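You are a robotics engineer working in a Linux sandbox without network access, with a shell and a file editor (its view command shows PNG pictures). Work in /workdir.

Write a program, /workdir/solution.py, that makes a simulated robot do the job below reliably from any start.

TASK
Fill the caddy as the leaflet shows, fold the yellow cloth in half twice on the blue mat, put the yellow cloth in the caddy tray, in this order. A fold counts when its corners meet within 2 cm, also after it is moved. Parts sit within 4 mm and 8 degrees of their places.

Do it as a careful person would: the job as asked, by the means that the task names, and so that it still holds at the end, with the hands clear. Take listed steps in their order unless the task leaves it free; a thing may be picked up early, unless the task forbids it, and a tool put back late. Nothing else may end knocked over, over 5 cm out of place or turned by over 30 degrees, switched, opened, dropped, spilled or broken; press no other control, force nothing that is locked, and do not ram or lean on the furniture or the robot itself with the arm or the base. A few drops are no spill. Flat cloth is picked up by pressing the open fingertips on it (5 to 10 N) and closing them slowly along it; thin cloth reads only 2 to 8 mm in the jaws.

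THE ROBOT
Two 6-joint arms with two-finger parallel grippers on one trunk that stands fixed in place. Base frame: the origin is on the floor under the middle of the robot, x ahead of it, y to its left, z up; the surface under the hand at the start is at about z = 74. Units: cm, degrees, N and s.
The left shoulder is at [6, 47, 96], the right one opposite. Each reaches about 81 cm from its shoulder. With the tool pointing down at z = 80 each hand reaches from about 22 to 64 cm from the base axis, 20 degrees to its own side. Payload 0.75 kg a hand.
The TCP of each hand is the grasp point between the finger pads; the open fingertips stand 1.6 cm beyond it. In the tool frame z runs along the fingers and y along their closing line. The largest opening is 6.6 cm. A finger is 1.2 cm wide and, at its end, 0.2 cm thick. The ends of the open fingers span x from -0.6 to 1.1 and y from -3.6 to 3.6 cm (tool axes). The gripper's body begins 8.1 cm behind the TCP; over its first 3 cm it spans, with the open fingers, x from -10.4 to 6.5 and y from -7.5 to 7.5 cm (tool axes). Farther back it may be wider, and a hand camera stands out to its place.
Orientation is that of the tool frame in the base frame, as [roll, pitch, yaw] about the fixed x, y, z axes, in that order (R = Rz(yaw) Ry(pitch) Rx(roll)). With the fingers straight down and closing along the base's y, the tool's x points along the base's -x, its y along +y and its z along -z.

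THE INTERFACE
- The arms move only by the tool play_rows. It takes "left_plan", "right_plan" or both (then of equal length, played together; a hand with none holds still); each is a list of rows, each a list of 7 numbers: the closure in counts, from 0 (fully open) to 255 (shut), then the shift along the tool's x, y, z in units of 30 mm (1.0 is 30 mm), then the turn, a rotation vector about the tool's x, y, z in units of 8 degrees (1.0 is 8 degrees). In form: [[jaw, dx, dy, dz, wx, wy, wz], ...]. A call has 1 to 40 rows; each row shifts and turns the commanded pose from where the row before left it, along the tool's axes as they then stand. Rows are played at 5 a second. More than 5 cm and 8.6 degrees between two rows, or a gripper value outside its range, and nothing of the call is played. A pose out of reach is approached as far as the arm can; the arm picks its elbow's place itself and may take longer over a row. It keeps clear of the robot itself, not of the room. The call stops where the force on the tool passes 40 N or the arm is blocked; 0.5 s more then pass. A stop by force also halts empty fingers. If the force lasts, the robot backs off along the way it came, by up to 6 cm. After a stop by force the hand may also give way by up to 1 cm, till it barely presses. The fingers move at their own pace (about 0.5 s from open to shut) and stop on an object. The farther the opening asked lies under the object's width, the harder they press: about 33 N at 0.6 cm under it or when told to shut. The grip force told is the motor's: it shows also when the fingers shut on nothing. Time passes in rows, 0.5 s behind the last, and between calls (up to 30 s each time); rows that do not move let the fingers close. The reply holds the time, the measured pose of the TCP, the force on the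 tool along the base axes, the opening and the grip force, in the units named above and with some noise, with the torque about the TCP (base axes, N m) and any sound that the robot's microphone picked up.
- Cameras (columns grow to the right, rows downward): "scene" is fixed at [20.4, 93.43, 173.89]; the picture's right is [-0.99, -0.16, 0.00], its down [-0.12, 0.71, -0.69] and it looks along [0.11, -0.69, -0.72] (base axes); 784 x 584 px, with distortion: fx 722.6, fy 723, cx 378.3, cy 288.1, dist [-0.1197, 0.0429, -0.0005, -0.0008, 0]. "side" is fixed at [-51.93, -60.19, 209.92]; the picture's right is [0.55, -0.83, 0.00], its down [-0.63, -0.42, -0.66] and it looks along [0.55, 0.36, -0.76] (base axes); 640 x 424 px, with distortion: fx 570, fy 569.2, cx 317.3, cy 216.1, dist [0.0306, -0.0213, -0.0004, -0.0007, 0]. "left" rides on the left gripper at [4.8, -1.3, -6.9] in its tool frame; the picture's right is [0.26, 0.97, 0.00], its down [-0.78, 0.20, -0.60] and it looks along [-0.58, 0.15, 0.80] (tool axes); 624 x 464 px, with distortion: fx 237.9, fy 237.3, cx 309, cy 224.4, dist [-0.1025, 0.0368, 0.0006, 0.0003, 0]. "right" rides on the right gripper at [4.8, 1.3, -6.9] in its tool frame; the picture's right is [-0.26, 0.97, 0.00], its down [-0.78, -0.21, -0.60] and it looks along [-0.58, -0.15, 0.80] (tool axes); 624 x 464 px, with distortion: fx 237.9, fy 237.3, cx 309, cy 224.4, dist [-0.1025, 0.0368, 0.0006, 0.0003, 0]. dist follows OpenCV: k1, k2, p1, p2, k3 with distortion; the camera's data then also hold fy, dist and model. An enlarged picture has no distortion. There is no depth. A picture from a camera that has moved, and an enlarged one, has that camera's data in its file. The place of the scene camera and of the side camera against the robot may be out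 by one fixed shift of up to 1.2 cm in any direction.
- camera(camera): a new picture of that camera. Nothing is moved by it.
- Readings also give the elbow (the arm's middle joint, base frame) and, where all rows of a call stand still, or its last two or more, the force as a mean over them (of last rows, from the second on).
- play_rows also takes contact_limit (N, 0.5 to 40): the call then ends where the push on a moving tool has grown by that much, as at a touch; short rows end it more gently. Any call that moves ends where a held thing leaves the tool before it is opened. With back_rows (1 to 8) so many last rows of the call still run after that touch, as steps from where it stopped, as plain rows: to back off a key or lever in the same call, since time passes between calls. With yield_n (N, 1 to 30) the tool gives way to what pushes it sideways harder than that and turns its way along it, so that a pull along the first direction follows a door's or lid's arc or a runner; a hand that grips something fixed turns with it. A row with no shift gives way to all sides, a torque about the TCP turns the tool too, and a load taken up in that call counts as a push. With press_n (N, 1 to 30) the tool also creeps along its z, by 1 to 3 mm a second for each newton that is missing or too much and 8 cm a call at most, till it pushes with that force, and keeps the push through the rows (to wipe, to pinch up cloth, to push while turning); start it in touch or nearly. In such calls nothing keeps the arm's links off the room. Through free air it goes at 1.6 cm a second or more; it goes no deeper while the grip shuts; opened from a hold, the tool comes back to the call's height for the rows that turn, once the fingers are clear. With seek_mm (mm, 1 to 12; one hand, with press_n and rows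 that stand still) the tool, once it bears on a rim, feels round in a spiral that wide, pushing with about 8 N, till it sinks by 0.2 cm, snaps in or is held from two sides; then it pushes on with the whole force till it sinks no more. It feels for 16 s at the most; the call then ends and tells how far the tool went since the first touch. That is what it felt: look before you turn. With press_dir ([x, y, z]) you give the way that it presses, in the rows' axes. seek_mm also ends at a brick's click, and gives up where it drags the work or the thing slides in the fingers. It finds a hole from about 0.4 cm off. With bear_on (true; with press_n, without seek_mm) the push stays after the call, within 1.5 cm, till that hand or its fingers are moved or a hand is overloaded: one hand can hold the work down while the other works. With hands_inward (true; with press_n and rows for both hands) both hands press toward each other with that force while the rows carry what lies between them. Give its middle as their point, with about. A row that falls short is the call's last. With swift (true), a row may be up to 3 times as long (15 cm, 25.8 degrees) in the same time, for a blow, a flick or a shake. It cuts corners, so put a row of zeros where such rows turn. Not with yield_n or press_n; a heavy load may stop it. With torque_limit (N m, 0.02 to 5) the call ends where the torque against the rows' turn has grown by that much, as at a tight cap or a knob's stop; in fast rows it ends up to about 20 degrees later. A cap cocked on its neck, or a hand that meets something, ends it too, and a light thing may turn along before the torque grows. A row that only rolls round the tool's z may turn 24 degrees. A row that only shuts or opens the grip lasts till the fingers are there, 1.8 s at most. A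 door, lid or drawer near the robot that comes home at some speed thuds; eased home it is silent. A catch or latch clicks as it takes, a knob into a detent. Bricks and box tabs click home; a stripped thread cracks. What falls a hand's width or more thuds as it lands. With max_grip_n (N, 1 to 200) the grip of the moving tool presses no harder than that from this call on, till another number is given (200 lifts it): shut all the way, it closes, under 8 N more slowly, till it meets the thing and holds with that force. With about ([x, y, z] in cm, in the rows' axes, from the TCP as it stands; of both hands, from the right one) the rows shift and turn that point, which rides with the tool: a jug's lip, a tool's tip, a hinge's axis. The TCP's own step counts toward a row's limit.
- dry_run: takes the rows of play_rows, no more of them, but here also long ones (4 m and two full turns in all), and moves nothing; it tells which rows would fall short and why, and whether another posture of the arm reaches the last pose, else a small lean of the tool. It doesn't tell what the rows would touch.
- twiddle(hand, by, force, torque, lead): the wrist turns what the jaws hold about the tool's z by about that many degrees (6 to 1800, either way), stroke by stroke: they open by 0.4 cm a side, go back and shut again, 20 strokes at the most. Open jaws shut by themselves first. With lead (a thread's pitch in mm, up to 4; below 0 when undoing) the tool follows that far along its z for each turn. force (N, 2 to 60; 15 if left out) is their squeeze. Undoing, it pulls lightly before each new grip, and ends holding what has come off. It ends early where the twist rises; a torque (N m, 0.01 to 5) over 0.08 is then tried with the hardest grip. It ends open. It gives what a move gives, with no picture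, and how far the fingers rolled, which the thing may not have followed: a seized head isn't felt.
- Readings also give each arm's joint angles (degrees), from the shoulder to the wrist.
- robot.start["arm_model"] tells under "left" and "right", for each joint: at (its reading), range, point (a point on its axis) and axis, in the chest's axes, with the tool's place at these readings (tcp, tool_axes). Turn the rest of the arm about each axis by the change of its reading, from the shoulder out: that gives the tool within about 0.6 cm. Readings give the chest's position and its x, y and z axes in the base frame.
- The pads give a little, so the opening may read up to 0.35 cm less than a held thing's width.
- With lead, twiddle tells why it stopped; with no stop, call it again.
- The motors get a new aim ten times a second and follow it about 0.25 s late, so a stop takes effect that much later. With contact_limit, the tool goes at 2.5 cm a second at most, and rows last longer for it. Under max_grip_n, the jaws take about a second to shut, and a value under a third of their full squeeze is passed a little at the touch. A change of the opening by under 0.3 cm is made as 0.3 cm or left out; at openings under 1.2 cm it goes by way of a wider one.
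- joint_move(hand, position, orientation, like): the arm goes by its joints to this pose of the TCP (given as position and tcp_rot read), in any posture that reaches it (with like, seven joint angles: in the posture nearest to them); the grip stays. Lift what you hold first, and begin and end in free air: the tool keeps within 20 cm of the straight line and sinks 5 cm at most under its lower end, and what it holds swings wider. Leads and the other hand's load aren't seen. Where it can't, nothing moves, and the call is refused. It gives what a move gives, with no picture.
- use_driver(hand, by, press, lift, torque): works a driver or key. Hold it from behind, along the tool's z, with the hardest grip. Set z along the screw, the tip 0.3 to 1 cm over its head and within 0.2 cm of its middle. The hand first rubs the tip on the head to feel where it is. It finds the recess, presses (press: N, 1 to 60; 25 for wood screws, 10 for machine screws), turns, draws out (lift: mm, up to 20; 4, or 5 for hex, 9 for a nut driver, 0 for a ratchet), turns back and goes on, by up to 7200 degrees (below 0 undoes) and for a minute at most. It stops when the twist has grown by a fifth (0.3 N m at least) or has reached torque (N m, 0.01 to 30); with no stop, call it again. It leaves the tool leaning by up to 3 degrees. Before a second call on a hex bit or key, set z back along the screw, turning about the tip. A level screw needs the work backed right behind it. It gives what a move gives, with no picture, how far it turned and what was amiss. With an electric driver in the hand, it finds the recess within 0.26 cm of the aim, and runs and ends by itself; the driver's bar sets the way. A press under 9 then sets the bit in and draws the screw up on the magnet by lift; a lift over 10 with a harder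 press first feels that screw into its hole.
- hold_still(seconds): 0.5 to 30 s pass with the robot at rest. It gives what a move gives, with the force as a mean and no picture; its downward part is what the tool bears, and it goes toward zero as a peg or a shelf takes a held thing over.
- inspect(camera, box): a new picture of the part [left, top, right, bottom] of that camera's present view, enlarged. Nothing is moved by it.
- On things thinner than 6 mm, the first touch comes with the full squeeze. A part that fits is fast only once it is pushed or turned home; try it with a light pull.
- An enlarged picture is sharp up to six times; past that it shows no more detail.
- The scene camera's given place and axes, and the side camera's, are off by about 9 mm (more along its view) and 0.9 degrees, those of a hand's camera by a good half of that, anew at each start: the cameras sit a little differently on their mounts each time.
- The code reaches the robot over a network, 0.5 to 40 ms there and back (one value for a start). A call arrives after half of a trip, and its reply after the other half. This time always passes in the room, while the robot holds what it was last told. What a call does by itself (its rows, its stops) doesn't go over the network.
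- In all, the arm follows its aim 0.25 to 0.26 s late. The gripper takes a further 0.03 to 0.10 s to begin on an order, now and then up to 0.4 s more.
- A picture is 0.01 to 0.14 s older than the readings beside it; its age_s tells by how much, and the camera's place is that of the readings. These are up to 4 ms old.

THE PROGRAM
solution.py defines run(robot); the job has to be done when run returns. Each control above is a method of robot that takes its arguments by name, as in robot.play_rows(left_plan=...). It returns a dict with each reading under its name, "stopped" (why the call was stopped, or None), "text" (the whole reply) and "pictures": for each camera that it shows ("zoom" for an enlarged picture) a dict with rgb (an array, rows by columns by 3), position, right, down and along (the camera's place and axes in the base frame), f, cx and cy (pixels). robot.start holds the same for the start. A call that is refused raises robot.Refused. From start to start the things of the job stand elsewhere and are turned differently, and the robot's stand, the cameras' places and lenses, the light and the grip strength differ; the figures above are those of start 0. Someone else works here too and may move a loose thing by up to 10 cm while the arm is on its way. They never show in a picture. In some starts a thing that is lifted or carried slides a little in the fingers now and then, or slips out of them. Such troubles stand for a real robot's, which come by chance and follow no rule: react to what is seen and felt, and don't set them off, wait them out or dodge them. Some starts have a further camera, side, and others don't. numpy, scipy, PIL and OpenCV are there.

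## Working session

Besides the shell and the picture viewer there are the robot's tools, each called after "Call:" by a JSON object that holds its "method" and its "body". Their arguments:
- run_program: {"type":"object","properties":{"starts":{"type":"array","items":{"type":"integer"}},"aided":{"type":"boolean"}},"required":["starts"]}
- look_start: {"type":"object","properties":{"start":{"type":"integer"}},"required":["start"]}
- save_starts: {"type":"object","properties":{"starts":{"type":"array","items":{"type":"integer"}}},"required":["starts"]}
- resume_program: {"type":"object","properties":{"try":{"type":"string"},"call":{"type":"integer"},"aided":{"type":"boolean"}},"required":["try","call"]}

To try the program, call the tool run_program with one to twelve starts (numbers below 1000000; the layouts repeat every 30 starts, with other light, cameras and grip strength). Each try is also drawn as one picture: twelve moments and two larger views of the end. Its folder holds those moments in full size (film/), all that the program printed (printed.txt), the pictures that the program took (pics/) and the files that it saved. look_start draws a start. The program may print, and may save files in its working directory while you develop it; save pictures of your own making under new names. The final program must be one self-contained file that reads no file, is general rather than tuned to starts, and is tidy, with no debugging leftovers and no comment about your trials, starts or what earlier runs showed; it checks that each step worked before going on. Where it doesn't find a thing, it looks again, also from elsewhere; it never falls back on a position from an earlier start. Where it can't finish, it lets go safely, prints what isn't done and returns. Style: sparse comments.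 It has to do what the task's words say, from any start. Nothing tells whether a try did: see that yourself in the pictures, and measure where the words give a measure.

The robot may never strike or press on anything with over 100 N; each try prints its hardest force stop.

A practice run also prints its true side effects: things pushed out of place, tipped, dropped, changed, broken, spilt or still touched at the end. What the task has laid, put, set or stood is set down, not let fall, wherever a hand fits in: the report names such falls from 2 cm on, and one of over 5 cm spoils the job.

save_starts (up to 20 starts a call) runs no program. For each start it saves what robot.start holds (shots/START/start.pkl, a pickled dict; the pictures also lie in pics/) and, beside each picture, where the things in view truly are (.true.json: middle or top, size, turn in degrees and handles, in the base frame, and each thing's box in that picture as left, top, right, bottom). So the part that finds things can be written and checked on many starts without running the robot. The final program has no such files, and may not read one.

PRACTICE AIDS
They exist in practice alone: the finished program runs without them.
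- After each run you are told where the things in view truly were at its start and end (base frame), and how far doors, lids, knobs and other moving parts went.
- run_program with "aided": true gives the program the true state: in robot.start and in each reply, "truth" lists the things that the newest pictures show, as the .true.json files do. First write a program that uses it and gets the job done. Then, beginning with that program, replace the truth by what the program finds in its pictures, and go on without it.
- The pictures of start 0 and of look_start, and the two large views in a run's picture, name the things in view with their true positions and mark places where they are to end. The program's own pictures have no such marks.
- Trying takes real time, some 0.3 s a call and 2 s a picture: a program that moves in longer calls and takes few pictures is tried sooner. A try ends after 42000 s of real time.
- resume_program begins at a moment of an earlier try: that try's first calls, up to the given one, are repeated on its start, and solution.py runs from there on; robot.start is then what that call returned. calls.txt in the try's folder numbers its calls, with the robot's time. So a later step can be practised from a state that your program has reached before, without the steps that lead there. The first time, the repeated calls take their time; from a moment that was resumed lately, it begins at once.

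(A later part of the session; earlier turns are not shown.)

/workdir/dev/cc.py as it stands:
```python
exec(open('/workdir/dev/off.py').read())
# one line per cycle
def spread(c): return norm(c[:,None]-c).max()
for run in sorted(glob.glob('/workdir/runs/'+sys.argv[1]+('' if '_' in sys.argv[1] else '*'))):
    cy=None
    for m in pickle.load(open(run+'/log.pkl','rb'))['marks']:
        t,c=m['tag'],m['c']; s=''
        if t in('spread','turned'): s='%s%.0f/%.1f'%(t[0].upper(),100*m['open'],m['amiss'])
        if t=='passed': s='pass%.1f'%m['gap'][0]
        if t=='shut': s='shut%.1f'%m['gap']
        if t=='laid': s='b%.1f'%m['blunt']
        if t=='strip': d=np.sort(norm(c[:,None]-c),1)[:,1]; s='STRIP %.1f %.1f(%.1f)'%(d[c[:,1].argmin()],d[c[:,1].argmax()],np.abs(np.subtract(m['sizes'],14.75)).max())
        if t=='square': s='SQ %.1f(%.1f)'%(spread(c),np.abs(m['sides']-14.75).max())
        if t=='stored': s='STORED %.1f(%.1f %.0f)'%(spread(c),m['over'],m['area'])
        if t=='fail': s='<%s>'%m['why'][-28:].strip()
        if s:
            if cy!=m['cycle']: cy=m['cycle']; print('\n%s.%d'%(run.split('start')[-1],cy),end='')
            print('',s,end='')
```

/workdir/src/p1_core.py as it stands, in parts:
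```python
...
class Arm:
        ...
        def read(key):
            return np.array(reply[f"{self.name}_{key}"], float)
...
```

Call:
{"method": "run_program", "body": {"starts": [60,61,62,63,64,65,66,67,68,69,70,71], "aided": true}}

```text
start 60: the program ran to its end; ended at 2816 s after 1681 calls; force stops 4, the hardest at 44 N; side effects: none; picture: runs/090_start60/film.png
truly, at the start (base frame, cm): air duster middle [32.5, -5.3, 79.9], turned -26.0 degrees; putty pot middle [27.5, -19.3, 76.8], turned 145.0 degrees; screen spray middle [33.4, -12.1, 79.3], turned 169.0 degrees; swab tube middle [28.5, -10.8, 78.0], turned -97.0 degrees; keyboard brush middle [26.7, -27.7, 77.8], turned -112.0 degrees; yellow cloth middle [53.8, 16.8, 76.0], its own corners [[41.8, 19.5, 75.6], [45.9, 15.8, 74.3], [55.4, 5.0, 74.3], [58.7, 21.7, 77.6]], 29% lying open; blue mat top [50.5, 17.5, 74.2], turned -100.0 degrees; caddy tray top [46.5, -17.3, 74.4], turned -100.0 degrees; caddy middle [49.5, -17.8, 75.5], turned -100.0 degrees
truly, at the end (base frame, cm): air duster middle [61.0, -15.0, 80.3], turned -81.0 degrees; putty pot middle [59.8, -20.3, 77.2], turned 152.0 degrees; screen spray middle [59.1, -25.0, 79.7], turned -128.0 degrees; swab tube middle [58.3, -29.2, 78.4], turned -74.0 degrees; keyboard brush middle [57.5, -33.0, 78.2], turned -93.0 degrees; yellow cloth middle [50.0, 12.7, 74.6], its own corners [[40.2, -1.5, 74.7], [38.5, 25.2, 75.7], [64.9, 25.0, 76.8], [57.7, 0.9, 75.7]], 78% lying open; blue mat top [50.5, 17.5, 74.2], turned -100.0 degrees; caddy tray top [46.2, -21.0, 74.4], turned -101.0 degrees; caddy middle [49.1, -21.5, 75.5], turned -101.0 degrees
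truly, parts that move: white spares box right front ear turns from 90 (shut) to 0 (open) degrees: -0 at the start, -0 to -0 on the way, -0 at the end; white spares box right side turns from 90 (shut) to 0 (open) degrees: 0 at the start, 0 to 0 on the way, 0 at the end; white spares box right back ear turns from 90 (shut) to 0 (open) degrees: 0 at the start, 0 to 0 on the way, 0 at the end; white spares box right lid wing turns from 90 (shut) to 0 (open) degrees: 0 at the start, 0 to 0 on the way, 0 at the end; white spares box inner wall turns from 90 (shut) to 0 (open) degrees: 0 at the start, 0 to 0 on the way, 0 at the end; white spares box wall top turns from 90 (shut) to 0 (open) degrees: -0 at the start, -0 to -0 on the way, -0 at the end; white spares box front wall turns from 90 (shut) to 0 (open) degrees: -0 at the start, -0 to -0 on the way, -0 at the end
t 2816.0 5129

start 61: the program ran to its end; ended at 2863 s after 1661 calls; force stops 0; side effects: none; picture: runs/090_start61/film.png
truly, at the start (base frame, cm): air duster middle [43.4, -20.6, 79.9], turned -82.0 degrees; putty pot middle [45.1, -33.1, 76.8], turned -88.0 degrees; screen spray middle [52.8, -33.4, 79.3], turned 40.0 degrees; swab tube middle [39.1, -12.0, 78.0], turned -59.0 degrees; keyboard brush middle [43.0, -28.3, 77.8], turned 9.0 degrees; yellow cloth middle [47.4, 23.9, 76.2], its own corners [[37.0, 26.2, 75.0], [43.4, 20.8, 74.3], [56.2, 17.1, 74.4], [48.9, 34.7, 74.3]], 23% lying open; blue mat top [48.1, 17.8, 74.2], turned -76.0 degrees; caddy tray top [58.6, -15.7, 74.4], turned -76.0 degrees; caddy middle [61.5, -14.9, 75.5], turned -76.0 degrees
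truly, at the end (base frame, cm): air duster middle [66.8, -5.4, 80.3], turned -74.0 degrees; putty pot middle [67.9, -10.6, 77.2], turned -128.0 degrees; screen spray middle [69.0, -15.4, 79.7], turned 30.0 degrees; swab tube middle [70.0, -19.4, 78.4], turned -33.0 degrees; keyboard brush middle [70.8, -23.2, 78.2], turned 21.0 degrees; yellow cloth middle [48.0, 17.5, 74.5], its own corners [[33.8, 32.3, 74.5], [35.9, 4.4, 76.0], [58.0, 2.5, 74.8], [57.4, 30.1, 74.9]], 85% lying open; blue mat top [48.1, 17.8, 74.2], turned -76.0 degrees; caddy tray top [55.6, -16.6, 74.4], turned -77.0 degrees; caddy middle [58.5, -16.0, 75.5], turned -77.0 degrees; paste carton middle [46.0, 52.3, 75.1], turned 8.0 degrees; fan carton middle [34.5, 48.9, 75.2], turned -69.0 degrees
truly, parts that move: white spares box right side turns from 90 (shut) to 0 (open) degrees: 0 at the start, 0 to 0 on the way, 0 at the end; white spares box right front ear turns from 90 (shut) to 0 (open) degrees: -0 at the start, -0 to -0 on the way, -0 at the end; white spares box right lid wing turns from 90 (shut) to 0 (open) degrees: 0 at the start, 0 to 0 on the way, 0 at the end; white spares box right back ear turns from 90 (shut) to 0 (open) degrees: 0 at the start, 0 to 0 on the way, 0 at the end; white spares box front wall turns from 90 (shut) to 0 (open) degrees: -0 at the start, -0 to -0 on the way, -0 at the end; white spares box back wall turns from 90 (shut) to 0 (open) degrees: -0 at the start, -0 to -0 on the way, -0 at the end; white spares box wall top turns from 90 (shut) to 0 (open) degrees: -0 at the start, -0 to -0 on the way, -0 at the end; white spares box inner wall turns from 90 (shut) to 0 (open) degrees: 0 at the start, 0 to 0 on the way, 0 at the end
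t 2862.5 5171

start 62: the program ran to its end; ended at 2348 s after 1405 calls; force stops 7, the hardest at 49 N; side effects: kit caddy tipped; picture: runs/090_start62/film.png
truly, at the start (base frame, cm): air duster middle [24.9, -6.6, 79.9], turned -151.0 degrees; putty pot middle [33.7, -29.9, 76.8], turned 14.0 degrees; screen spray middle [24.2, -28.8, 79.3], turned -54.0 degrees; swab tube middle [25.6, -13.4, 78.0], turned -177.0 degrees; keyboard brush middle [22.2, -20.0, 77.8], turned 65.0 degrees; yellow cloth middle [39.4, 22.4, 76.4], its own corners [[30.4, 20.7, 75.2], [36.0, 21.0, 74.3], [47.5, 15.2, 74.3], [33.4, 29.0, 74.3]], 21% lying open; blue mat top [41.6, 21.3, 74.2], turned -94.0 degrees; caddy tray top [40.9, -13.8, 74.4], turned -94.0 degrees; caddy middle [43.9, -14.0, 75.5], turned -94.0 degrees
truly, at the end (base frame, cm): air duster middle [45.7, 2.8, 76.4], turned -50.0 degrees; putty pot middle [44.6, 7.6, 76.1], turned -55.0 degrees; screen spray middle [44.0, 11.3, 75.8], turned 124.0 degrees; swab tube middle [36.1, 9.8, 75.6], turned -70.0 degrees; keyboard brush middle [3.0, 22.9, 5.7], turned -56.0 degrees; yellow cloth middle [45.3, 19.8, 76.7], its own corners [[31.6, 5.9, 76.4], [54.4, 8.5, 78.9], [53.4, 33.9, 74.4], [32.3, 32.8, 75.0]], 80% lying open; blue mat top [41.6, 21.3, 74.2], turned -94.0 degrees; caddy tray top [52.8, 6.3, 78.5], turned -174.0 degrees; caddy middle [52.5, 9.2, 77.2], turned -174.0 degrees
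truly, parts that move: white spares box right front ear turns from 90 (shut) to 0 (open) degrees: -0 at the start, -0 to -0 on the way, -0 at the end; white spares box right side turns from 90 (shut) to 0 (open) degrees: 0 at the start, 0 to 0 on the way, 0 at the end; white spares box right lid wing turns from 90 (shut) to 0 (open) degrees: 0 at the start, 0 to 0 on the way, 0 at the end; white spares box right back ear turns from 90 (shut) to 0 (open) degrees: 0 at the start, 0 to 0 on the way, 0 at the end; white spares box inner wall turns from 90 (shut) to 0 (open) degrees: 0 at the start, 0 to 0 on the way, 0 at the end; white spares box wall top turns from 90 (shut) to 0 (open) degrees: -0 at the start, -0 to -0 on the way, -0 at the end; white spares box front wall turns from 90 (shut) to 0 (open) degrees: -0 at the start, -0 to -0 on the way, -0 at the end; white spares box back wall turns from 90 (shut) to 0 (open) degrees: -0 at the start, -0 to -0 on the way, -0 at the end
t 2347.6 4995

start 63: the program ran to its end; ended at 2546 s after 1506 calls; force stops 0; side effects: none; picture: runs/090_start63/film.png
truly, at the start (base frame, cm): air duster middle [35.4, -9.6, 79.9], turned -48.0 degrees; putty pot middle [40.9, -32.1, 76.8], turned 31.0 degrees; screen spray middle [34.1, -31.0, 79.3], turned 139.0 degrees; swab tube middle [34.9, -16.8, 78.0], turned 86.0 degrees; keyboard brush middle [39.1, -23.8, 77.8], turned 15.0 degrees; yellow cloth middle [51.5, 12.3, 76.4], its own corners [[41.8, 14.9, 74.8], [46.1, 10.9, 74.3], [57.7, 3.2, 74.4], [49.9, 22.2, 74.3]], 22% lying open; blue mat top [48.1, 19.7, 74.2], turned -87.0 degrees; caddy tray top [52.1, -15.1, 74.4], turned -87.0 degrees; caddy middle [55.1, -14.9, 75.5],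 turned -87.0 degrees
truly, at the end (base frame, cm): air duster middle [63.1, -6.9, 80.3], turned 13.0 degrees; putty pot middle [63.3, -12.5, 77.2], turned 27.0 degrees; screen spray middle [63.6, -17.2, 79.7], turned 144.0 degrees; swab tube middle [63.6, -21.5, 78.4], turned 97.0 degrees; keyboard brush middle [63.9, -25.3, 78.2], turned 78.0 degrees; yellow cloth middle [50.5, 20.0, 74.6], its own corners [[43.8, 35.7, 74.8], [38.0, 10.5, 74.8], [61.6, 4.6, 76.9], [57.5, 29.1, 74.5]], 80% lying open; blue mat top [48.1, 19.7, 74.2], turned -87.0 degrees; caddy tray top [50.0, -16.3, 74.4], turned -87.0 degrees; caddy middle [53.0, -16.1, 75.5], turned -87.0 degrees
truly, parts that move: white spares box right front ear turns from 90 (shut) to 0 (open) degrees: -0 at the start, -0 to -0 on the way, -0 at the end; white spares box right side turns from 90 (shut) to 0 (open) degrees: 0 at the start, 0 to 0 on the way, 0 at the end; white spares box right back ear turns from 90 (shut) to 0 (open) degrees: 0 at the start, 0 to 0 on the way, 0 at the end; white spares box right lid wing turns from 90 (shut) to 0 (open) degrees: 0 at the start, 0 to 0 on the way, 0 at the end; white spares box inner wall turns from 90 (shut) to 0 (open) degrees: 0 at the start, 0 to 0 on the way, 0 at the end; white spares box wall top turns from 90 (shut) to 0 (open) degrees: -0 at the start, -0 to -0 on the way, -0 at the end; white spares box front wall turns from 90 (shut) to 0 (open) degrees: -0 at the start, -0 to -0 on the way, -0 at the end; white spares box back wall turns from 90 (shut) to 0 (open) degrees: -0 at the start, -0 to -0 on the way, -0 at the end
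t 2545.7 4630

start 64: the program ran to its end; ended at 2475 s after 1503 calls; force stops 0; side effects: none; picture: runs/090_start64/film.png
truly, at the start (base frame, cm): air duster middle [30.9, 6.4, 79.9], turned -169.0 degrees; putty pot middle [33.5, -8.3, 76.8], turned -43.0 degrees; screen spray middle [32.1, -14.6, 79.3], turned -85.0 degrees; swab tube middle [24.3, 12.5, 78.0], turned -15.0 degrees; keyboard brush middle [29.7, -1.9, 77.8], turned 179.0 degrees; yellow cloth middle [47.7, 37.2, 76.3], its own corners [[36.9, 38.8, 75.5], [40.6, 37.3, 74.3], [51.1, 27.3, 74.3], [47.4, 45.8, 75.0]], 25% lying open; blue mat top [40.6, 37.5, 74.2], turned -82.0 degrees; caddy tray top [47.7, 3.1, 74.4], turned -82.0 degrees; caddy middle [50.7, 3.6, 75.5], turned -82.0 degrees
truly, at the end (base frame, cm): air duster middle [58.8, 9.6, 80.3], turned -158.0 degrees; putty pot middle [58.2, 4.2, 77.2], turned 45.0 degrees; screen spray middle [57.6, -0.6, 79.7], turned -144.0 degrees; swab tube middle [57.2, -4.9, 78.4], turned -106.0 degrees; keyboard brush middle [56.8, -8.6, 78.2], turned 164.0 degrees; yellow cloth middle [43.6, 27.6, 74.9], its own corners [[32.2, 45.1, 74.3], [36.0, 19.7, 74.5], [50.1, 10.2, 74.5], [54.7, 34.0, 74.3]], 65% lying open; blue mat top [40.6, 37.5, 74.2], turned -82.0 degrees; caddy tray top [44.6, 2.5, 74.4], turned -96.0 degrees; blue staff t-shirt middle [55.8, -57.0, 76.4], its own corners (two of the hem, then the upper outer ends) [[49.2, -35.0, 74.2], [59.7, -50.9, 74.1], [65.8, -70.4, 74.1], [60.1, -40.5, 74.8]], the middle of its top edge [67.0, -69.2, 74.2], 25% lying open; caddy middle [47.5, 2.1, 75.5], turned -96.0 degrees
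truly, parts that move: white spares box right side turns from 90 (shut) to 0 (open) degrees: 0 at the start, 0 to 0 on the way, 0 at the end; white spares box right front ear turns from 90 (shut) to 0 (open) degrees: -0 at the start, -0 to -0 on the way, -0 at the end; white spares box right lid wing turns from 90 (shut) to 0 (open) degrees: 0 at the start, 0 to 0 on the way, 0 at the end; white spares box right back ear turns from 90 (shut) to 0 (open) degrees: 0 at the start, 0 to 0 on the way, 0 at the end; white spares box inner wall turns from 90 (shut) to 0 (open) degrees: 0 at the start, 0 to 0 on the way, 0 at the end; white spares box front wall turns from 90 (shut) to 0 (open) degrees: -0 at the start, -0 to -0 on the way, -0 at the end
t 2474.4 4907

start 65: the program ran to its end; ended at 2990 s after 1756 calls; force stops 0; side effects: none; picture: runs/090_start65/film.png
truly, at the start (base frame, cm): air duster middle [41.9, -18.7, 79.9], turned 151.0 degrees; putty pot middle [44.8, -30.2, 76.8], turned 88.0 degrees; screen spray middle [46.7, -36.0, 79.3], turned 101.0 degrees; swab tube middle [39.9, -11.6, 78.0], turned -14.0 degrees; keyboard brush middle [43.5, -24.9, 77.8], turned 76.0 degrees; yellow cloth middle [49.1, 21.8, 76.3], its own corners [[38.6, 19.5, 74.9], [43.8, 17.8, 74.3], [56.6, 14.9, 74.3], [49.4, 35.7, 74.6]], 27% lying open; blue mat top [48.7, 17.0, 74.2], turned -78.0 degrees; caddy tray top [57.8, -16.9, 74.4], turned -78.0 degrees
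truly, at the end (base frame, cm): air duster middle [67.9, -6.8, 80.3], turned 153.0 degrees; putty pot middle [68.8, -12.1, 77.2], turned 62.0 degrees; screen spray middle [69.7, -16.9, 79.7], turned 140.0 degrees; swab tube middle [70.2, -21.1, 78.4], turned 12.0 degrees; keyboard brush middle [71.0, -24.9, 78.2], turned 114.0 degrees; yellow cloth middle [48.7, 12.2, 74.5], its own corners [[41.3, -3.6, 74.3], [33.9, 21.6, 74.3], [60.4, 29.4, 74.4], [62.2, 3.4, 74.4]], 95% lying open; blue mat top [48.7, 17.0, 74.2], turned -78.0 degrees; caddy tray top [56.1, -17.6, 74.4], turned -80.0 degrees; caddy middle [59.0, -17.1, 75.5], turned -80.0 degrees
truly, parts that move: white spares box right front ear turns from 90 (shut) to 0 (open) degrees: -0 at the start, -0 to -0 on the way, -0 at the end; white spares box right side turns from 90 (shut) to 0 (open) degrees: 0 at the start, 0 to 0 on the way, 0 at the end; white spares box right back ear turns from 90 (shut) to 0 (open) degrees: 0 at the start, 0 to 0 on the way, 0 at the end; white spares box right lid wing turns from 90 (shut) to 0 (open) degrees: 0 at the start, 0 to 0 on the way, 0 at the end; white spares box wall top turns from 90 (shut) to 0 (open) degrees: -0 at the start, -0 to -0 on the way, -0 at the end; white spares box front wall turns from 90 (shut) to 0 (open) degrees: -0 at the start, -0 to -0 on the way, -0 at the end; white spares box inner wall turns from 90 (shut) to 0 (open) degrees: 0 at the start, 0 to 0 on the way, 0 at the end
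t 2989.5 5235

start 66: the program ran to its end; ended at 2469 s after 1407 calls; force stops 0; side effects: none; picture: runs/090_start66/film.png
truly, at the start (base frame, cm): air duster middle [31.4, 1.4, 79.9], turned -31.0 degrees; putty pot middle [34.0, -15.3, 76.8], turned -171.0 degrees; screen spray middle [36.0, -21.6, 79.3], turned 27.0 degrees; swab tube middle [30.2, -9.0, 78.0], turned -1.0 degrees; keyboard brush middle [35.0, -4.8, 77.8], turned 59.0 degrees; yellow cloth middle [45.2, 31.4, 76.4], its own corners [[35.2, 30.7, 75.1], [40.5, 28.3, 74.3], [52.5, 22.4, 74.3], [43.4, 40.6, 74.3]], 22% lying open; blue mat top [39.3, 29.8, 74.2], turned -76.0 degrees; caddy tray top [50.0, -3.6, 74.4], turned -76.0 degrees; caddy middle [52.9, -2.9, 75.5], turned -76.0 degrees
truly, at the end (base frame, cm): air duster middle [60.4, 8.3, 80.3], turned -6.0 degrees; putty pot middle [49.1, -7.4, 77.2], turned -75.0 degrees; screen spray middle [36.0, -21.6, 79.3], turned 27.0 degrees; swab tube middle [3.4, -22.0, 5.9], turned -67.0 degrees; keyboard brush middle [34.7, 0.0, 75.1], turned -18.0 degrees; yellow cloth middle [40.0, 20.5, 75.0], its own corners [[28.9, 11.4, 74.3], [33.7, 9.3, 74.3], [40.8, 25.5, 74.3], [39.6, 24.0, 74.4]], 38% lying open; blue mat top [39.3, 29.8, 74.2], turned -76.0 degrees; caddy tray top [49.7, -3.5, 74.4], turned -74.0 degrees; fan carton middle [25.7, 60.9, 75.2], turned -69.0 degrees; paste carton middle [37.2, 64.3, 75.1], turned 8.0 degrees; white spares box right side middle [28.5, 70.5, 74.1], turned to 0.0 degrees (shut 90.0, open 0.0); white spares box right front ear middle [19.0, 68.1, 74.1], turned to -0.0 degrees (shut 90.0, open 0.0); white spares box right back ear middle [37.7, 72.9, 74.1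], turned to 0.0 degrees (shut 90.0, open 0.0); caddy middle [52.6, -2.7, 75.5], turned -74.0 degrees
truly, parts that move: white spares box right front ear turns from 90 (shut) to 0 (open) degrees: -0 at the start, -0 to -0 on the way, -0 at the end; white spares box right side turns from 90 (shut) to 0 (open) degrees: 0 at the start, 0 to 0 on the way, 0 at the end; white spares box right lid wing turns from 90 (shut) to 0 (open) degrees: 0 at the start, 0 to 0 on the way, 0 at the end; white spares box right back ear turns from 90 (shut) to 0 (open) degrees: 0 at the start, 0 to 0 on the way, 0 at the end; white spares box wall top turns from 90 (shut) to 0 (open) degrees: -0 at the start, -0 to -0 on the way, -0 at the end; white spares box inner wall turns from 90 (shut) to 0 (open) degrees: 0 at the start, 0 to 0 on the way, 0 at the end; white spares box front wall turns from 90 (shut) to 0 (open) degrees: -0 at the start, -0 to -0 on the way, -0 at the end; white spares box back wall turns from 90 (shut) to 0 (open) degrees: -0 at the start, -0 to -0 on the way, -0 at the end
Traceback (most recent call last):
  File "solution.py", line 1973, in run
    try: Filling(table).fill()
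         ~~~~~~~~~~~~~~~~~~~^^
  File "solution.py", line 1158, in fill
    raise Trouble(f"the {item.name} is not in its well")
<run_path>.Trouble: the putty pot is not in its well

t 2468.6 5133

start 67: the program ran to its end; ended at 2362 s after 1384 calls; force stops 0; side effects: none; picture: runs/090_start67/film.png
truly, at the start (base frame, cm): air duster middle [34.0, -14.0, 79.9], turned -58.0 degrees; putty pot middle [36.6, -29.4, 76.8], turned -135.0 degrees; screen spray middle [39.1, -37.9, 79.3], turned 152.0 degrees; swab tube middle [52.3, -32.7, 78.0], turned -28.0 degrees; keyboard brush middle [37.3, -21.6, 77.8], turned -156.0 degrees; yellow cloth middle [47.0, 25.1, 76.0], its own corners [[37.2, 23.8, 75.2], [43.2, 21.0, 74.3], [56.1, 19.1, 74.3], [46.5, 38.0, 74.4]], 23% lying open; blue mat top [42.7, 18.0, 74.2], turned -77.0 degrees; caddy tray top [52.8, -15.6, 74.4], turned -77.0 degrees; caddy middle [55.7, -14.9, 75.5], turned -77.0 degrees
truly, at the end (base frame, cm): air duster middle [63.3, -5.4, 80.3], turned -64.0 degrees; putty pot middle [64.2, -10.7, 77.2], turned -70.0 degrees; screen spray middle [65.3, -15.5, 79.7], turned -132.0 degrees; swab tube middle [66.3, -19.7, 78.4], turned 13.0 degrees; keyboard brush middle [67.0, -23.4, 78.2], turned -105.0 degrees; yellow cloth middle [46.9, 21.3, 75.0], its own corners [[52.8, 31.2, 74.5], [30.3, 31.2, 75.1], [55.0, 31.2, 74.3], [56.2, 3.7, 76.4]], 44% lying open; blue mat top [42.7, 18.0, 74.2], turned -77.0 degrees; caddy tray top [51.9, -16.7, 74.4], turned -78.0 degrees; caddy middle [54.9, -16.1, 75.5], turned -78.0 degrees; paste carton middle [41.1, 52.5, 75.1], turned 7.0 degrees; fan carton middle [29.5, 49.3, 75.2], turned -70.0 degrees; leaflet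 middle [80.4, 21.8, 87.3], turned -81.0 degrees
truly, parts that move: white spares box right front ear turns from 90 (shut) to 0 (open) degrees: -0 at the start, -0 to -0 on the way, -0 at the end; white spares box right side turns from 90 (shut) to 0 (open) degrees: 0 at the start, 0 to 0 on the way, 0 at the end; white spares box right lid wing turns from 90 (shut) to 0 (open) degrees: 0 at the start, 0 to 0 on the way, 0 at the end; white spares box right back ear turns from 90 (shut) to 0 (open) degrees: 0 at the start, 0 to 0 on the way, 0 at the end; white spares box front wall turns from 90 (shut) to 0 (open) degrees: -0 at the start, -0 to -0 on the way, -0 at the end; white spares box wall top turns from 90 (shut) to 0 (open) degrees: -0 at the start, -0 to -0 on the way, -0 at the end; white spares box inner wall turns from 90 (shut) to 0 (open) degrees: 0 at the start, 0 to 0 on the way, 0 at the end; white spares box back wall turns from 90 (shut) to 0 (open) degrees: -0 at the start, -0 to -0 on the way, -0 at the end
t 2361.4 4643

start 68: the program ran to its end; ended at 2530 s after 1569 calls; force stops 4, the hardest at 45 N; side effects: none; picture: runs/090_start68/film.png
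truly, at the start (base frame, cm): air duster middle [28.9, 11.2, 79.9], turned -105.0 degrees; putty pot middle [24.7, -6.8, 76.8], turned -75.0 degrees; screen spray middle [31.2, -12.2, 79.3], turned -167.0 degrees; swab tube middle [28.7, 5.0, 78.0], turned -26.0 degrees; keyboard brush middle [26.8, 0.4, 77.8], turned -142.0 degrees; yellow cloth middle [45.0, 35.7, 76.0], its own corners [[33.6, 37.0, 74.7], [38.2, 33.6, 74.3], [49.9, 26.6, 74.3], [51.3, 46.8, 77.8]], 29% lying open; blue mat top [46.5, 36.4, 74.2], turned -100.0 degrees; caddy tray top [42.3, 1.6, 74.4], turned -100.0 degrees; caddy middle [45.3, 1.0, 75.5], turned -100.0 degrees; fan carton middle [47.0, 70.3, 75.2], turned -93.0 degrees
truly, at the end (base frame, cm): air duster middle [55.1, 10.8, 80.3], turned -86.0 degrees; putty pot middle [54.4, 5.6, 77.2], turned -43.0 degrees; screen spray middle [53.7, 0.8, 79.7], turned -179.0 degrees; swab tube middle [53.0, -3.5, 78.4], turned -17.0 degrees; keyboard brush middle [52.3, -8.7, 78.1], turned 168.0 degrees; yellow cloth middle [42.4, 28.5, 74.8], its own corners [[27.3, 16.8, 74.1], [50.1, 14.0, 77.2], [50.4, 40.4, 75.6], [34.4, 41.5, 76.6]], 78% lying open; blue mat top [46.5, 36.4, 74.2], turned -100.0 degrees; caddy tray top [40.7, 4.3, 74.4], turned -98.0 degrees; blue staff t-shirt middle [30.9, -58.0, 76.4], its own corners (two of the hem, then the upper outer ends) [[31.6, -35.0, 74.2], [36.5, -53.5, 74.1], [36.1, -73.9, 74.1], [40.2, -43.8, 74.8]], the middle of its top edge [37.6, -73.1, 74.2], 25% lying open; caddy middle [43.7, 3.8, 75.5], turned -98.0 degrees
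truly, parts that move: white spares box right front ear turns from 90 (shut) to 0 (open) degrees: -0 at the start, -0 to -0 on the way, -0 at the end; white spares box right side turns from 90 (shut) to 0 (open) degrees: 0 at the start, 0 to 0 on the way, 0 at the end; white spares box right lid wing turns from 90 (shut) to 0 (open) degrees: 0 at the start, 0 to 0 on the way, 0 at the end; white spares box right back ear turns from 90 (shut) to 0 (open) degrees: 0 at the start, 0 to 0 on the way, 0 at the end; white spares box inner wall turns from 90 (shut) to 0 (open) degrees: 0 at the start, 0 to 0 on the way, 0 at the end; white spares box wall top turns from 90 (shut) to 0 (open) degrees: -0 at the start, -0 to -0 on the way, -0 at the end; white spares box front wall turns from 90 (shut) to 0 (open) degrees: -0 at the start, -0 to -0 on the way, -0 at the end
t 2530.3 4842

start 69: the program ran to its end; ended at 2709 s after 1559 calls; force stops 1, the hardest at 53 N; side effects: none; picture: runs/090_start69/film.png
truly, at the start (base frame, cm): air duster middle [24.9, -11.7, 79.9], turned -30.0 degrees; putty pot middle [37.7, -28.2, 76.8], turned -150.0 degrees; screen spray middle [25.3, -19.0, 79.3], turned 174.0 degrees; swab tube middle [27.1, -1.4, 78.0], turned 94.0 degrees; keyboard brush middle [20.4, -18.8, 77.8], turned 150.0 degrees; yellow cloth middle [53.4, 17.8, 76.1], its own corners [[43.5, 21.0, 75.0], [48.2, 17.5, 74.3], [55.8, 6.9, 74.3], [60.3, 29.4, 74.3]], 29% lying open; blue mat top [46.0, 22.9, 74.2], turned -98.0 degrees; caddy tray top [43.0, -12.0, 74.4], turned -98.0 degrees; caddy middle [46.0, -12.5, 75.5], turned -98.0 degrees
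truly, at the end (base frame, cm): air duster middle [56.9, -6.9, 80.3], turned -100.0 degrees; putty pot middle [55.8, -12.2, 77.2], turned -120.0 degrees; screen spray middle [54.8, -16.9, 79.7], turned -141.0 degrees; swab tube middle [53.9, -21.0, 78.4], turned 107.0 degrees; keyboard brush middle [53.4, -25.4, 78.1], turned -43.0 degrees; yellow cloth middle [48.3, 20.5, 74.4], its own corners [[33.1, 7.4, 75.0], [36.8, 34.4, 75.2], [59.7, 33.7, 74.7], [55.5, 7.1, 74.4]], 85% lying open; blue mat top [46.0, 22.9, 74.2], turned -98.0 degrees; caddy tray top [42.0, -12.7, 74.4], turned -101.0 degrees; caddy middle [44.9, -13.3, 75.5], turned -101.0 degrees; fan carton middle [45.3, 56.8, 75.2], turned -91.0 degrees; paste carton middle [57.2, 55.6, 75.1], turned -14.0 degrees
truly, parts that move: white spares box right front ear turns from 90 (shut) to 0 (open) degrees: -0 at the start, -0 to -0 on the way, -0 at the end; white spares box right side turns from 90 (shut) to 0 (open) degrees: 0 at the start, 0 to 0 on the way, 0 at the end; white spares box right back ear turns from 90 (shut) to 0 (open) degrees: 0 at the start, 0 to 0 on the way, 0 at the end; white spares box right lid wing turns from 90 (shut) to 0 (open) degrees: 0 at the start, 0 to 0 on the way, 0 at the end; white spares box inner wall turns from 90 (shut) to 0 (open) degrees: 0 at the start, 0 to 0 on the way, 0 at the end; white spares box wall top turns from 90 (shut) to 0 (open) degrees: -0 at the start, -0 to -0 on the way, -0 at the end; white spares box front wall turns from 90 (shut) to 0 (open) degrees: -0 at the start, -0 to -0 on the way, -0 at the end
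t 2709.2 4799

start 70: the program ran to its end; ended at 2776 s after 1621 calls; force stops 0; side effects: none; picture: runs/090_start70/film.png
truly, at the start (base frame, cm): air duster middle [32.0, -1.0, 79.9], turned 91.0 degrees; putty pot middle [30.3, -7.3, 76.8], turned 85.0 degrees; screen spray middle [40.0, -17.0, 79.3], turned 101.0 degrees; swab tube middle [28.5, 12.6, 78.0], turned -93.0 degrees; keyboard brush middle [30.7, -14.5, 77.8], turned -66.0 degrees; yellow cloth middle [52.1, 38.7, 76.1], its own corners [[42.6, 37.7, 75.1], [47.2, 35.4, 74.3], [62.0, 35.4, 74.4], [53.4, 51.5, 74.3]], 23% lying open; blue mat top [48.2, 34.4, 74.2], turned -94.0 degrees; caddy tray top [47.9, -0.7, 74.4], turned -94.0 degrees; caddy middle [50.9, -0.9, 75.5], turned -94.0 degrees
truly, at the end (base frame, cm): air duster middle [60.4, 6.0, 80.3], turned 114.0 degrees; putty pot middle [59.9, 0.8, 77.2], turned 115.0 degrees; screen spray middle [59.5, -4.0, 79.7], turned 127.0 degrees; swab tube middle [59.2, -8.2, 78.4], turned -106.0 degrees; keyboard brush middle [58.8, -12.1, 78.2], turned -54.0 degrees; yellow cloth middle [42.6, 24.7, 74.5], its own corners [[27.9, 11.5, 74.1], [32.0, 38.8, 74.3], [51.4, 38.4, 74.7], [50.7, 11.7, 77.4]], 81% lying open; blue mat top [48.2, 34.4, 74.2], turned -94.0 degrees; caddy tray top [46.2, -1.2, 74.4], turned -95.0 degrees; blue staff t-shirt middle [43.3, -61.2, 76.4], its own corners (two of the hem, then the upper outer ends) [[41.4, -38.2, 74.2], [48.4, -56.0, 74.1], [50.3, -76.3, 74.1], [51.0, -46.0, 74.8]], the middle of its top edge [51.7, -75.4, 74.2], 25% lying open; caddy middle [49.2, -1.5, 75.5], turned -95.0 degrees
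truly, parts that move: white spares box right front ear turns from 90 (shut) to 0 (open) degrees: -0 at the start, -0 to -0 on the way, -0 at the end; white spares box right side turns from 90 (shut) to 0 (open) degrees: 0 at the start, 0 to 0 on the way, 0 at the end; white spares box right lid wing turns from 90 (shut) to 0 (open) degrees: 0 at the start, 0 to 0 on the way, 0 at the end; white spares box right back ear turns from 90 (shut) to 0 (open) degrees: 0 at the start, 0 to 0 on the way, 0 at the end; white spares box inner wall turns from 90 (shut) to 0 (open) degrees: 0 at the start, 0 to 0 on the way, 0 at the end; white spares box wall top turns from 90 (shut) to 0 (open) degrees: -0 at the start, -0 to -0 on the way, -0 at the end; white spares box front wall turns from 90 (shut) to 0 (open) degrees: -0 at the start, -0 to -0 on the way, -0 at the end
t 2775.6 4849

start 71: the program ran to its end; ended at 2288 s after 1352 calls; force stops 0; side effects: none; picture: runs/090_start71/film.png
truly, at the start (base frame, cm): air duster middle [38.8, -24.4, 79.9], turned 76.0 degrees; putty pot middle [39.4, -8.6, 76.8], turned -136.0 degrees; screen spray middle [41.1, -0.7, 79.3], turned -78.0 degrees; swab tube middle [35.9, 2.3, 78.0], turned -124.0 degrees; keyboard brush middle [37.3, -17.9, 77.8], turned -148.0 degrees; yellow cloth middle [63.8, 25.8, 75.9], its own corners [[53.5, 27.2, 74.7], [58.4, 25.2, 74.4], [64.2, 15.4, 74.3], [68.6, 38.9, 74.4]], 29% lying open; blue mat top [56.0, 25.0, 74.2], turned -95.0 degrees; caddy tray top [54.7, -10.0, 74.4], turned -95.0 degrees; caddy middle [57.7, -10.3, 75.5], turned -95.0 degrees
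truly, at the end (base frame, cm): air duster middle [66.5, -6.2, 80.3], turned 35.0 degrees; putty pot middle [65.7, -11.5, 77.2], turned -90.0 degrees; screen spray middle [64.9, -16.3, 79.7], turned -136.0 degrees; swab tube middle [64.4, -20.6, 78.4], turned -128.0 degrees; keyboard brush middle [63.7, -24.4, 78.2], turned -79.0 degrees; yellow cloth middle [54.5, 16.8, 74.5], its own corners [[42.9, 33.5, 75.2], [62.9, 27.7, 75.6], [62.1, 1.3, 75.0], [40.8, 6.7, 75.4]], 83% lying open; blue mat top [56.0, 25.0, 74.2], turned -95.0 degrees; caddy tray top [52.0, -12.8, 74.4], turned -99.0 degrees; caddy middle [54.9, -13.2, 75.5], turned -99.0 degrees
truly, parts that move: white spares box right front ear turns from 90 (shut) to 0 (open) degrees: -0 at the start, -0 to -0 on the way, -0 at the end; white spares box right side turns from 90 (shut) to 0 (open) degrees: 0 at the start, 0 to 0 on the way, 0 at the end; white spares box right back ear turns from 90 (shut) to 0 (open) degrees: 0 at the start, 0 to 0 on the way, 0 at the end; white spares box right lid wing turns from 90 (shut) to 0 (open) degrees: 0 at the start, 0 to 0 on the way, 0 at the end; white spares box inner wall turns from 90 (shut) to 0 (open) degrees: 0 at the start, 0 to 0 on the way, 0 at the end; white spares box wall top turns from 90 (shut) to 0 (open) degrees: -0 at the start, -0 to -0 on the way, -0 at the end; white spares box front wall turns from 90 (shut) to 0 (open) degrees: -0 at the start, -0 to -0 on the way, -0 at the end; white spares box back wall turns from 90 (shut) to 0 (open) degrees: -0 at the start, -0 to -0 on the way, -0 at the end
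t 2288.1 4614
```

```bash
cd /workdir; python3 dev/cc.py 090
```

```text
60.1 S87/3.4 T85/0.6 STRIP 4.2 1.4(0.6) shut1.8 b0.4 SQ 20.2(5.3) <the second fold is not even>
60.2 S34/1722.1 <the cloth does not lie flat>
60.3 S84/3.4 T95/0.9 T94/2.6 T77/1.3 T88/3.0 <the cloth does not lie flat>
60.4 S81/1.3 T89/3.0 T81/2.1 T89/3.0 T78/2.9 <the cloth does not lie flat>
60.5 S84/3.1 T83/3.4 T87/3.2 T80/3.0 T86/3.2 <the cloth does not lie flat>
60.6 S78/2.8 T83/3.1 T82/2.6 T83/3.1 T83/3.5 <the cloth does not lie flat>
60.7 S84/3.2 T81/4.1 T87/2.7 T82/3.9 T84/3.3 <the cloth does not lie flat>
61.1 S96/2.1 T85/0.6 pass2.3 STRIP 3.0 4.3(3.1) <the first fold is not even>
61.2 S96/2.6 T87/0.4 pass2.9 STRIP 2.4 2.2(2.7) <the first fold is not even>
61.3 S46/14.1 <the cloth does not lie flat>
61.4 S82/2.8 T84/0.6 <hands do not reach the cloth>
61.5 S84/0.6 T86/2.0 T87/1.0 T85/2.2 T89/0.9 <the cloth does not lie flat>
61.6 S89/2.1 T88/0.7 pass2.3 STRIP 4.3 4.5(3.1) <the first fold is not even>
61.7 S75/2.4 T86/1.3 T84/2.4 T89/1.5 T85/1.7 <the cloth does not lie flat>
61.8 S86/1.6 T86/1.9 T84/2.1 T87/2.1 T88/2.1 <the cloth does not lie flat>
62.1 <no corner trails behind>
62.2 S56/6.3 <the cloth does not lie flat>
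62.3 S70/3.0 T76/0.5 STRIP 6.4 16.2(0.4) shut2.0 b0.3 SQ 22.0(6.9) <the second fold is not even>
62.4 S88/2.0 T84/0.5 pass1.8 <hand does not hold the cloth>
62.5 S70/2.4 <a move was stopped> <rouble('a move was stopped')>
62.6 <a move was stopped>
62.7 <s lowest corner was not seen>
62.8 <a move was stopped>
62.9 S73/4.2 T66/2.2 <es not get hold of the cloth>
62.10 S85/1.5 T82/2.2 T89/2.7 T81/2.4 T87/3.0 <the cloth does not lie flat>
63.1 <s lowest corner was not seen>
63.2 S40/14.1 <the cloth does not lie flat>
63.3 S98/0.5 T90/0.4 STRIP 1.4 2.8(0.3) shut2.1 b0.4 SQ 6.3(1.5) STORED 5.2(-0.8 215)
63.4 S95/2.7 T86/1.8 T90/1.6 T89/1.7 T81/3.0 <the cloth does not lie flat>
63.5 S81/1.8 T95/2.6 T81/1.8 T95/3.1 T81/1.9 <the cloth does not lie flat>
63.6 S94/3.1 T79/2.6 T95/3.0 T80/3.1 T88/2.6 <the cloth does not lie flat>
63.7 S81/2.9 T93/3.3 T85/3.2 T82/3.5 T80/3.4 <the cloth does not lie flat>
64.1 S50/14.0 <the cloth does not lie flat>
64.2 S78/2.9 <and does not reach the cloth>
64.3 S70/4.4 <and does not reach the cloth>
64.4 <hand does not hold the cloth>
64.5 <the cloth does not hang open>
64.6 <s lowest corner was not seen>
64.7 S75/2.0 T80/1.5 <hand does not hold the cloth>
64.8 <hand does not hold the cloth>
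64.9 S65/5.5 <and does not reach the cloth>
64.10 S50/13.9 <the cloth does not lie flat>
64.11 <hand does not hold the cloth>
64.12 S65/5.2 <and does not reach the cloth>
65.1 S40/14.1 <the cloth does not lie flat>
65.2 S64/3.8 T86/1.0 T100/1.7 T87/1.3 T99/2.8 <the cloth does not lie flat>
65.3 S86/1.5 T97/3.1 T82/3.0 T94/3.9 T78/3.1 <the cloth does not lie flat>
65.4 S89/2.7 T84/3.1 T81/2.4 T83/2.9 T84/2.6 <the cloth does not lie flat>
65.5 S81/3.0 <hand does not hold the cloth>
65.6 S87/3.8 T88/3.3 T80/2.2 T84/3.7 T82/3.0 <hand does not hold the cloth>
65.7 <s lowest corner was not seen>
65.8 <hand does not hold the cloth>
65.9 S72/2.3 T66/1.4 T87/2.8 T86/1.4 T85/2.4 <the cloth does not lie flat>
66.1 S82/2.8 T83/0.5 STRIP 1.7 2.6(0.8) shut1.9 <s corner is not where it was>
66.2 S81/2.4 T86/1.0 T85/0.6 STRIP 1.3 1.3(1.4) shut2.3 b1.5 SQ 10.8(2.3) <and does not reach the cloth>
66.3 <no corner trails behind>
66.4 <hand does not hold the cloth>
66.5 S45/13.5 <the cloth does not lie flat>
66.6 S80/1.5 T84/1.2 T90/2.6 T65/1.5 T79/3.4 <the cloth does not lie flat>
66.7 S50/3057.1 <the cloth does not lie flat>
66.8 S87/1.4 T82/0.4 pass2.1 STRIP 2.2 1.8(3.4) <the first fold is not even>
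67.1 S88/0.7 T99/0.7 STRIP 1.9 1.1(0.3) shut2.4 b0.2 SQ 20.0(1.5) STORED 19.3(-0.1 224)
67.2 <no corner trails behind>
67.3 <s lowest corner was not seen>
67.4 S86/1.4 T98/0.5 STRIP 4.5 1.3(0.8) shut1.8 b1.2 SQ 18.1(14.1) <the second fold is not even>
67.5 S90/0.6 T98/0.4 STRIP 3.1 1.4(1.2) shut1.8 b0.3 SQ 20.0(7.1) <the second fold is not even>
67.6 S82/1.2 T90/0.4 STRIP 2.7 1.5(0.4) shut2.1 b0.5 SQ 19.4(4.8) <the second fold is not even>
67.7 S74/3.5 T98/0.6 STRIP 4.2 1.9(0.3) shut1.8 b0.4 SQ 19.8(2.2) STORED 18.9(0.9 236) <s not lie folded in the tray>
67.8 S44/13.2 <the cloth does not lie flat>
68.1 S43/13.4 <the cloth does not lie flat>
68.2 <no corner trails behind>
68.3 <a move was stopped>
68.4 S75/3.3 <and does not reach the cloth>
68.5 <a move was stopped>
68.6 <s lowest corner was not seen>
68.7 <s lowest corner was not seen>
68.8 S45/13.7 <the cloth does not lie flat>
68.9 S48/628.7 <the cloth does not lie flat>
68.10 S74/3.5 <and does not reach the cloth>
68.11 <a move was stopped>
68.12 <no corner trails behind>
68.13 S61/5.4 T83/2.8 T81/1.6 T77/2.5 T77/1.5 <the cloth does not lie flat>
69.1 S74/3.9 T82/0.4 pass2.3 STRIP 1.3 5.7(3.4) <the first fold is not even>
69.2 S94/1.6 T85/0.3 pass2.6 STRIP 3.3 4.8(4.4) <the first fold is not even>
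69.3 <no corner trails behind>
69.4 S77/1.8 T80/1.6 T84/1.5 T81/1.4 T87/1.5 <the cloth does not lie flat>
69.5 S98/1.9 T85/1.6 T84/2.2 T84/1.6 T84/2.6 <the cloth does not lie flat>
69.6 S82/2.1 T97/1.9 T85/1.8 T82/2.2 T81/2.2 <the cloth does not lie flat>
69.7 S85/2.5 T83/2.2 T84/2.4 T84/2.2 T83/1.9 <the cloth does not lie flat>
70.1 S74/2.9 <es not get hold of the cloth>
70.2 S80/3.8 <and does not reach the cloth>
70.3 S46/2821.7 <the cloth does not lie flat>
70.4 S83/2.3 T81/1.2 T83/1.1 T82/1.8 T86/1.9 <the cloth does not lie flat>
70.5 S79/1.8 T86/1.6 T82/1.8 T84/1.5 T84/1.8 <the cloth does not lie flat>
70.6 S82/1.5 T82/2.4 T85/1.8 T80/1.9 T86/1.8 <the cloth does not lie flat>
70.7 S81/3.4 T80/1.9 T80/3.6 T78/1.7 T80/2.8 <the cloth does not lie flat>
70.8 S84/1.5 T80/2.7 T79/1.6 T81/3.7 T82/1.6 <the cloth does not lie flat>
71.1 S48/4952.5 <the cloth does not lie flat>
71.2 S77/0.6 T100/0.4 STRIP 1.9 2.7(0.5) shut2.3 b0.8 SQ 5.9(3.5) STORED 5.9(0.4 232)
71.3 S81/1.8 T80/0.3 pass3.4 STRIP 10.7 16.4(2.6) <the first fold is not even>
71.4 S54/5.4 <the cloth does not lie flat>
71.5 <hand does not hold the cloth>
71.6 S74/3.1 T98/0.6 STRIP 2.0 1.6(0.6) shut1.5 shut2.3 b1.5 SQ 9.3(4.9) <the second fold is not even>
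71.7 S81/2.4 T89/1.8 T83/1.9 T84/2.1 T79/2.6 <the cloth does not lie flat>
```

```bash
cd /workdir
python3 dev/tt.py 090 strip 6 22
```

```text
19
```

View /workdir/view/a.png

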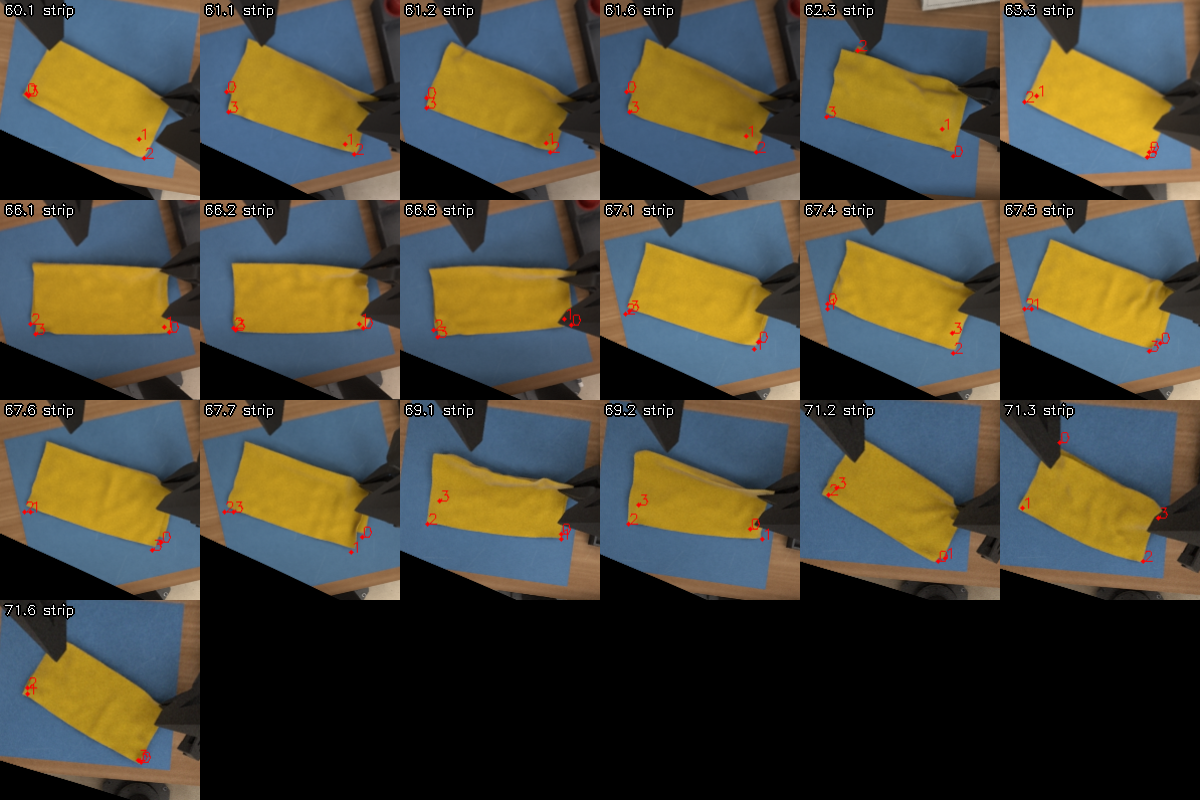

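```bash
cd /workdir && cat dev/tt.py; cat > /tmp/e.py <<'E'
s=open('/workdir/dev/tt.py').read()
print(len(s))
E
```

```text
import sys,re
exec(open('/workdir/dev/off.py').read())
# tt.py RUNGLOB tags cols half [cycles]: top views (merged from the last hand views) at marks
cols=int(sys.argv[3]); half=float(sys.argv[4]); w=min(1200//cols,400); ims=[]; tags=[]
for run in sorted(glob.glob('/workdir/runs/'+sys.argv[1]+('' if '_' in sys.argv[1] else '*'))):
    D=load(run.split('/')[-1]); M=D['marks']
    for k,m in enumerate(M):
        name='%s.%d'%(run.split('start')[-1],m['cycle'])
        if re.fullmatch(sys.argv[2],m['tag']) and (len(sys.argv)<6 or str(m['cycle']) in sys.argv[5].split(',') or name in sys.argv[5].split(',')):
            ids=[i for i in range(max(m['view']-3,M[k-1]['view']+1 if k else 0),m['view']+1)] or [m['view']]
            t=[t for i in ids for t in D['views'][i]['reply'].get('truth') or [] if t['name']=='yellow cloth']
            c=t[-1]['centre'][:2] if t else m.get('middle',m['c'].mean(0)[:2])
            tops=[top(D,i,c,half,2*half/(w-1)*1.0001)[:w-1,:w-1] for i in ids]
            ims.append(cv2.resize(max(tops,key=lambda im:cv2.inRange(cv2.cvtColor(im,cv2.COLOR_BGR2HSV),(18,140,50),(32,255,255)).sum()),(w,w))); tags.append(name+' '+m['tag'])
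mont(ims[:48],'/workdir/view/a.png',cols,1,tags); print(len(ims))
```

```bash
cd /workdir && python3 dev/tt.py 090 'spread|turned' 6 22 60.1,61.1,63.3,66.1,67.1,69.1,71.2,65.2,70.4,60.3,64.2
```

```text
30
```

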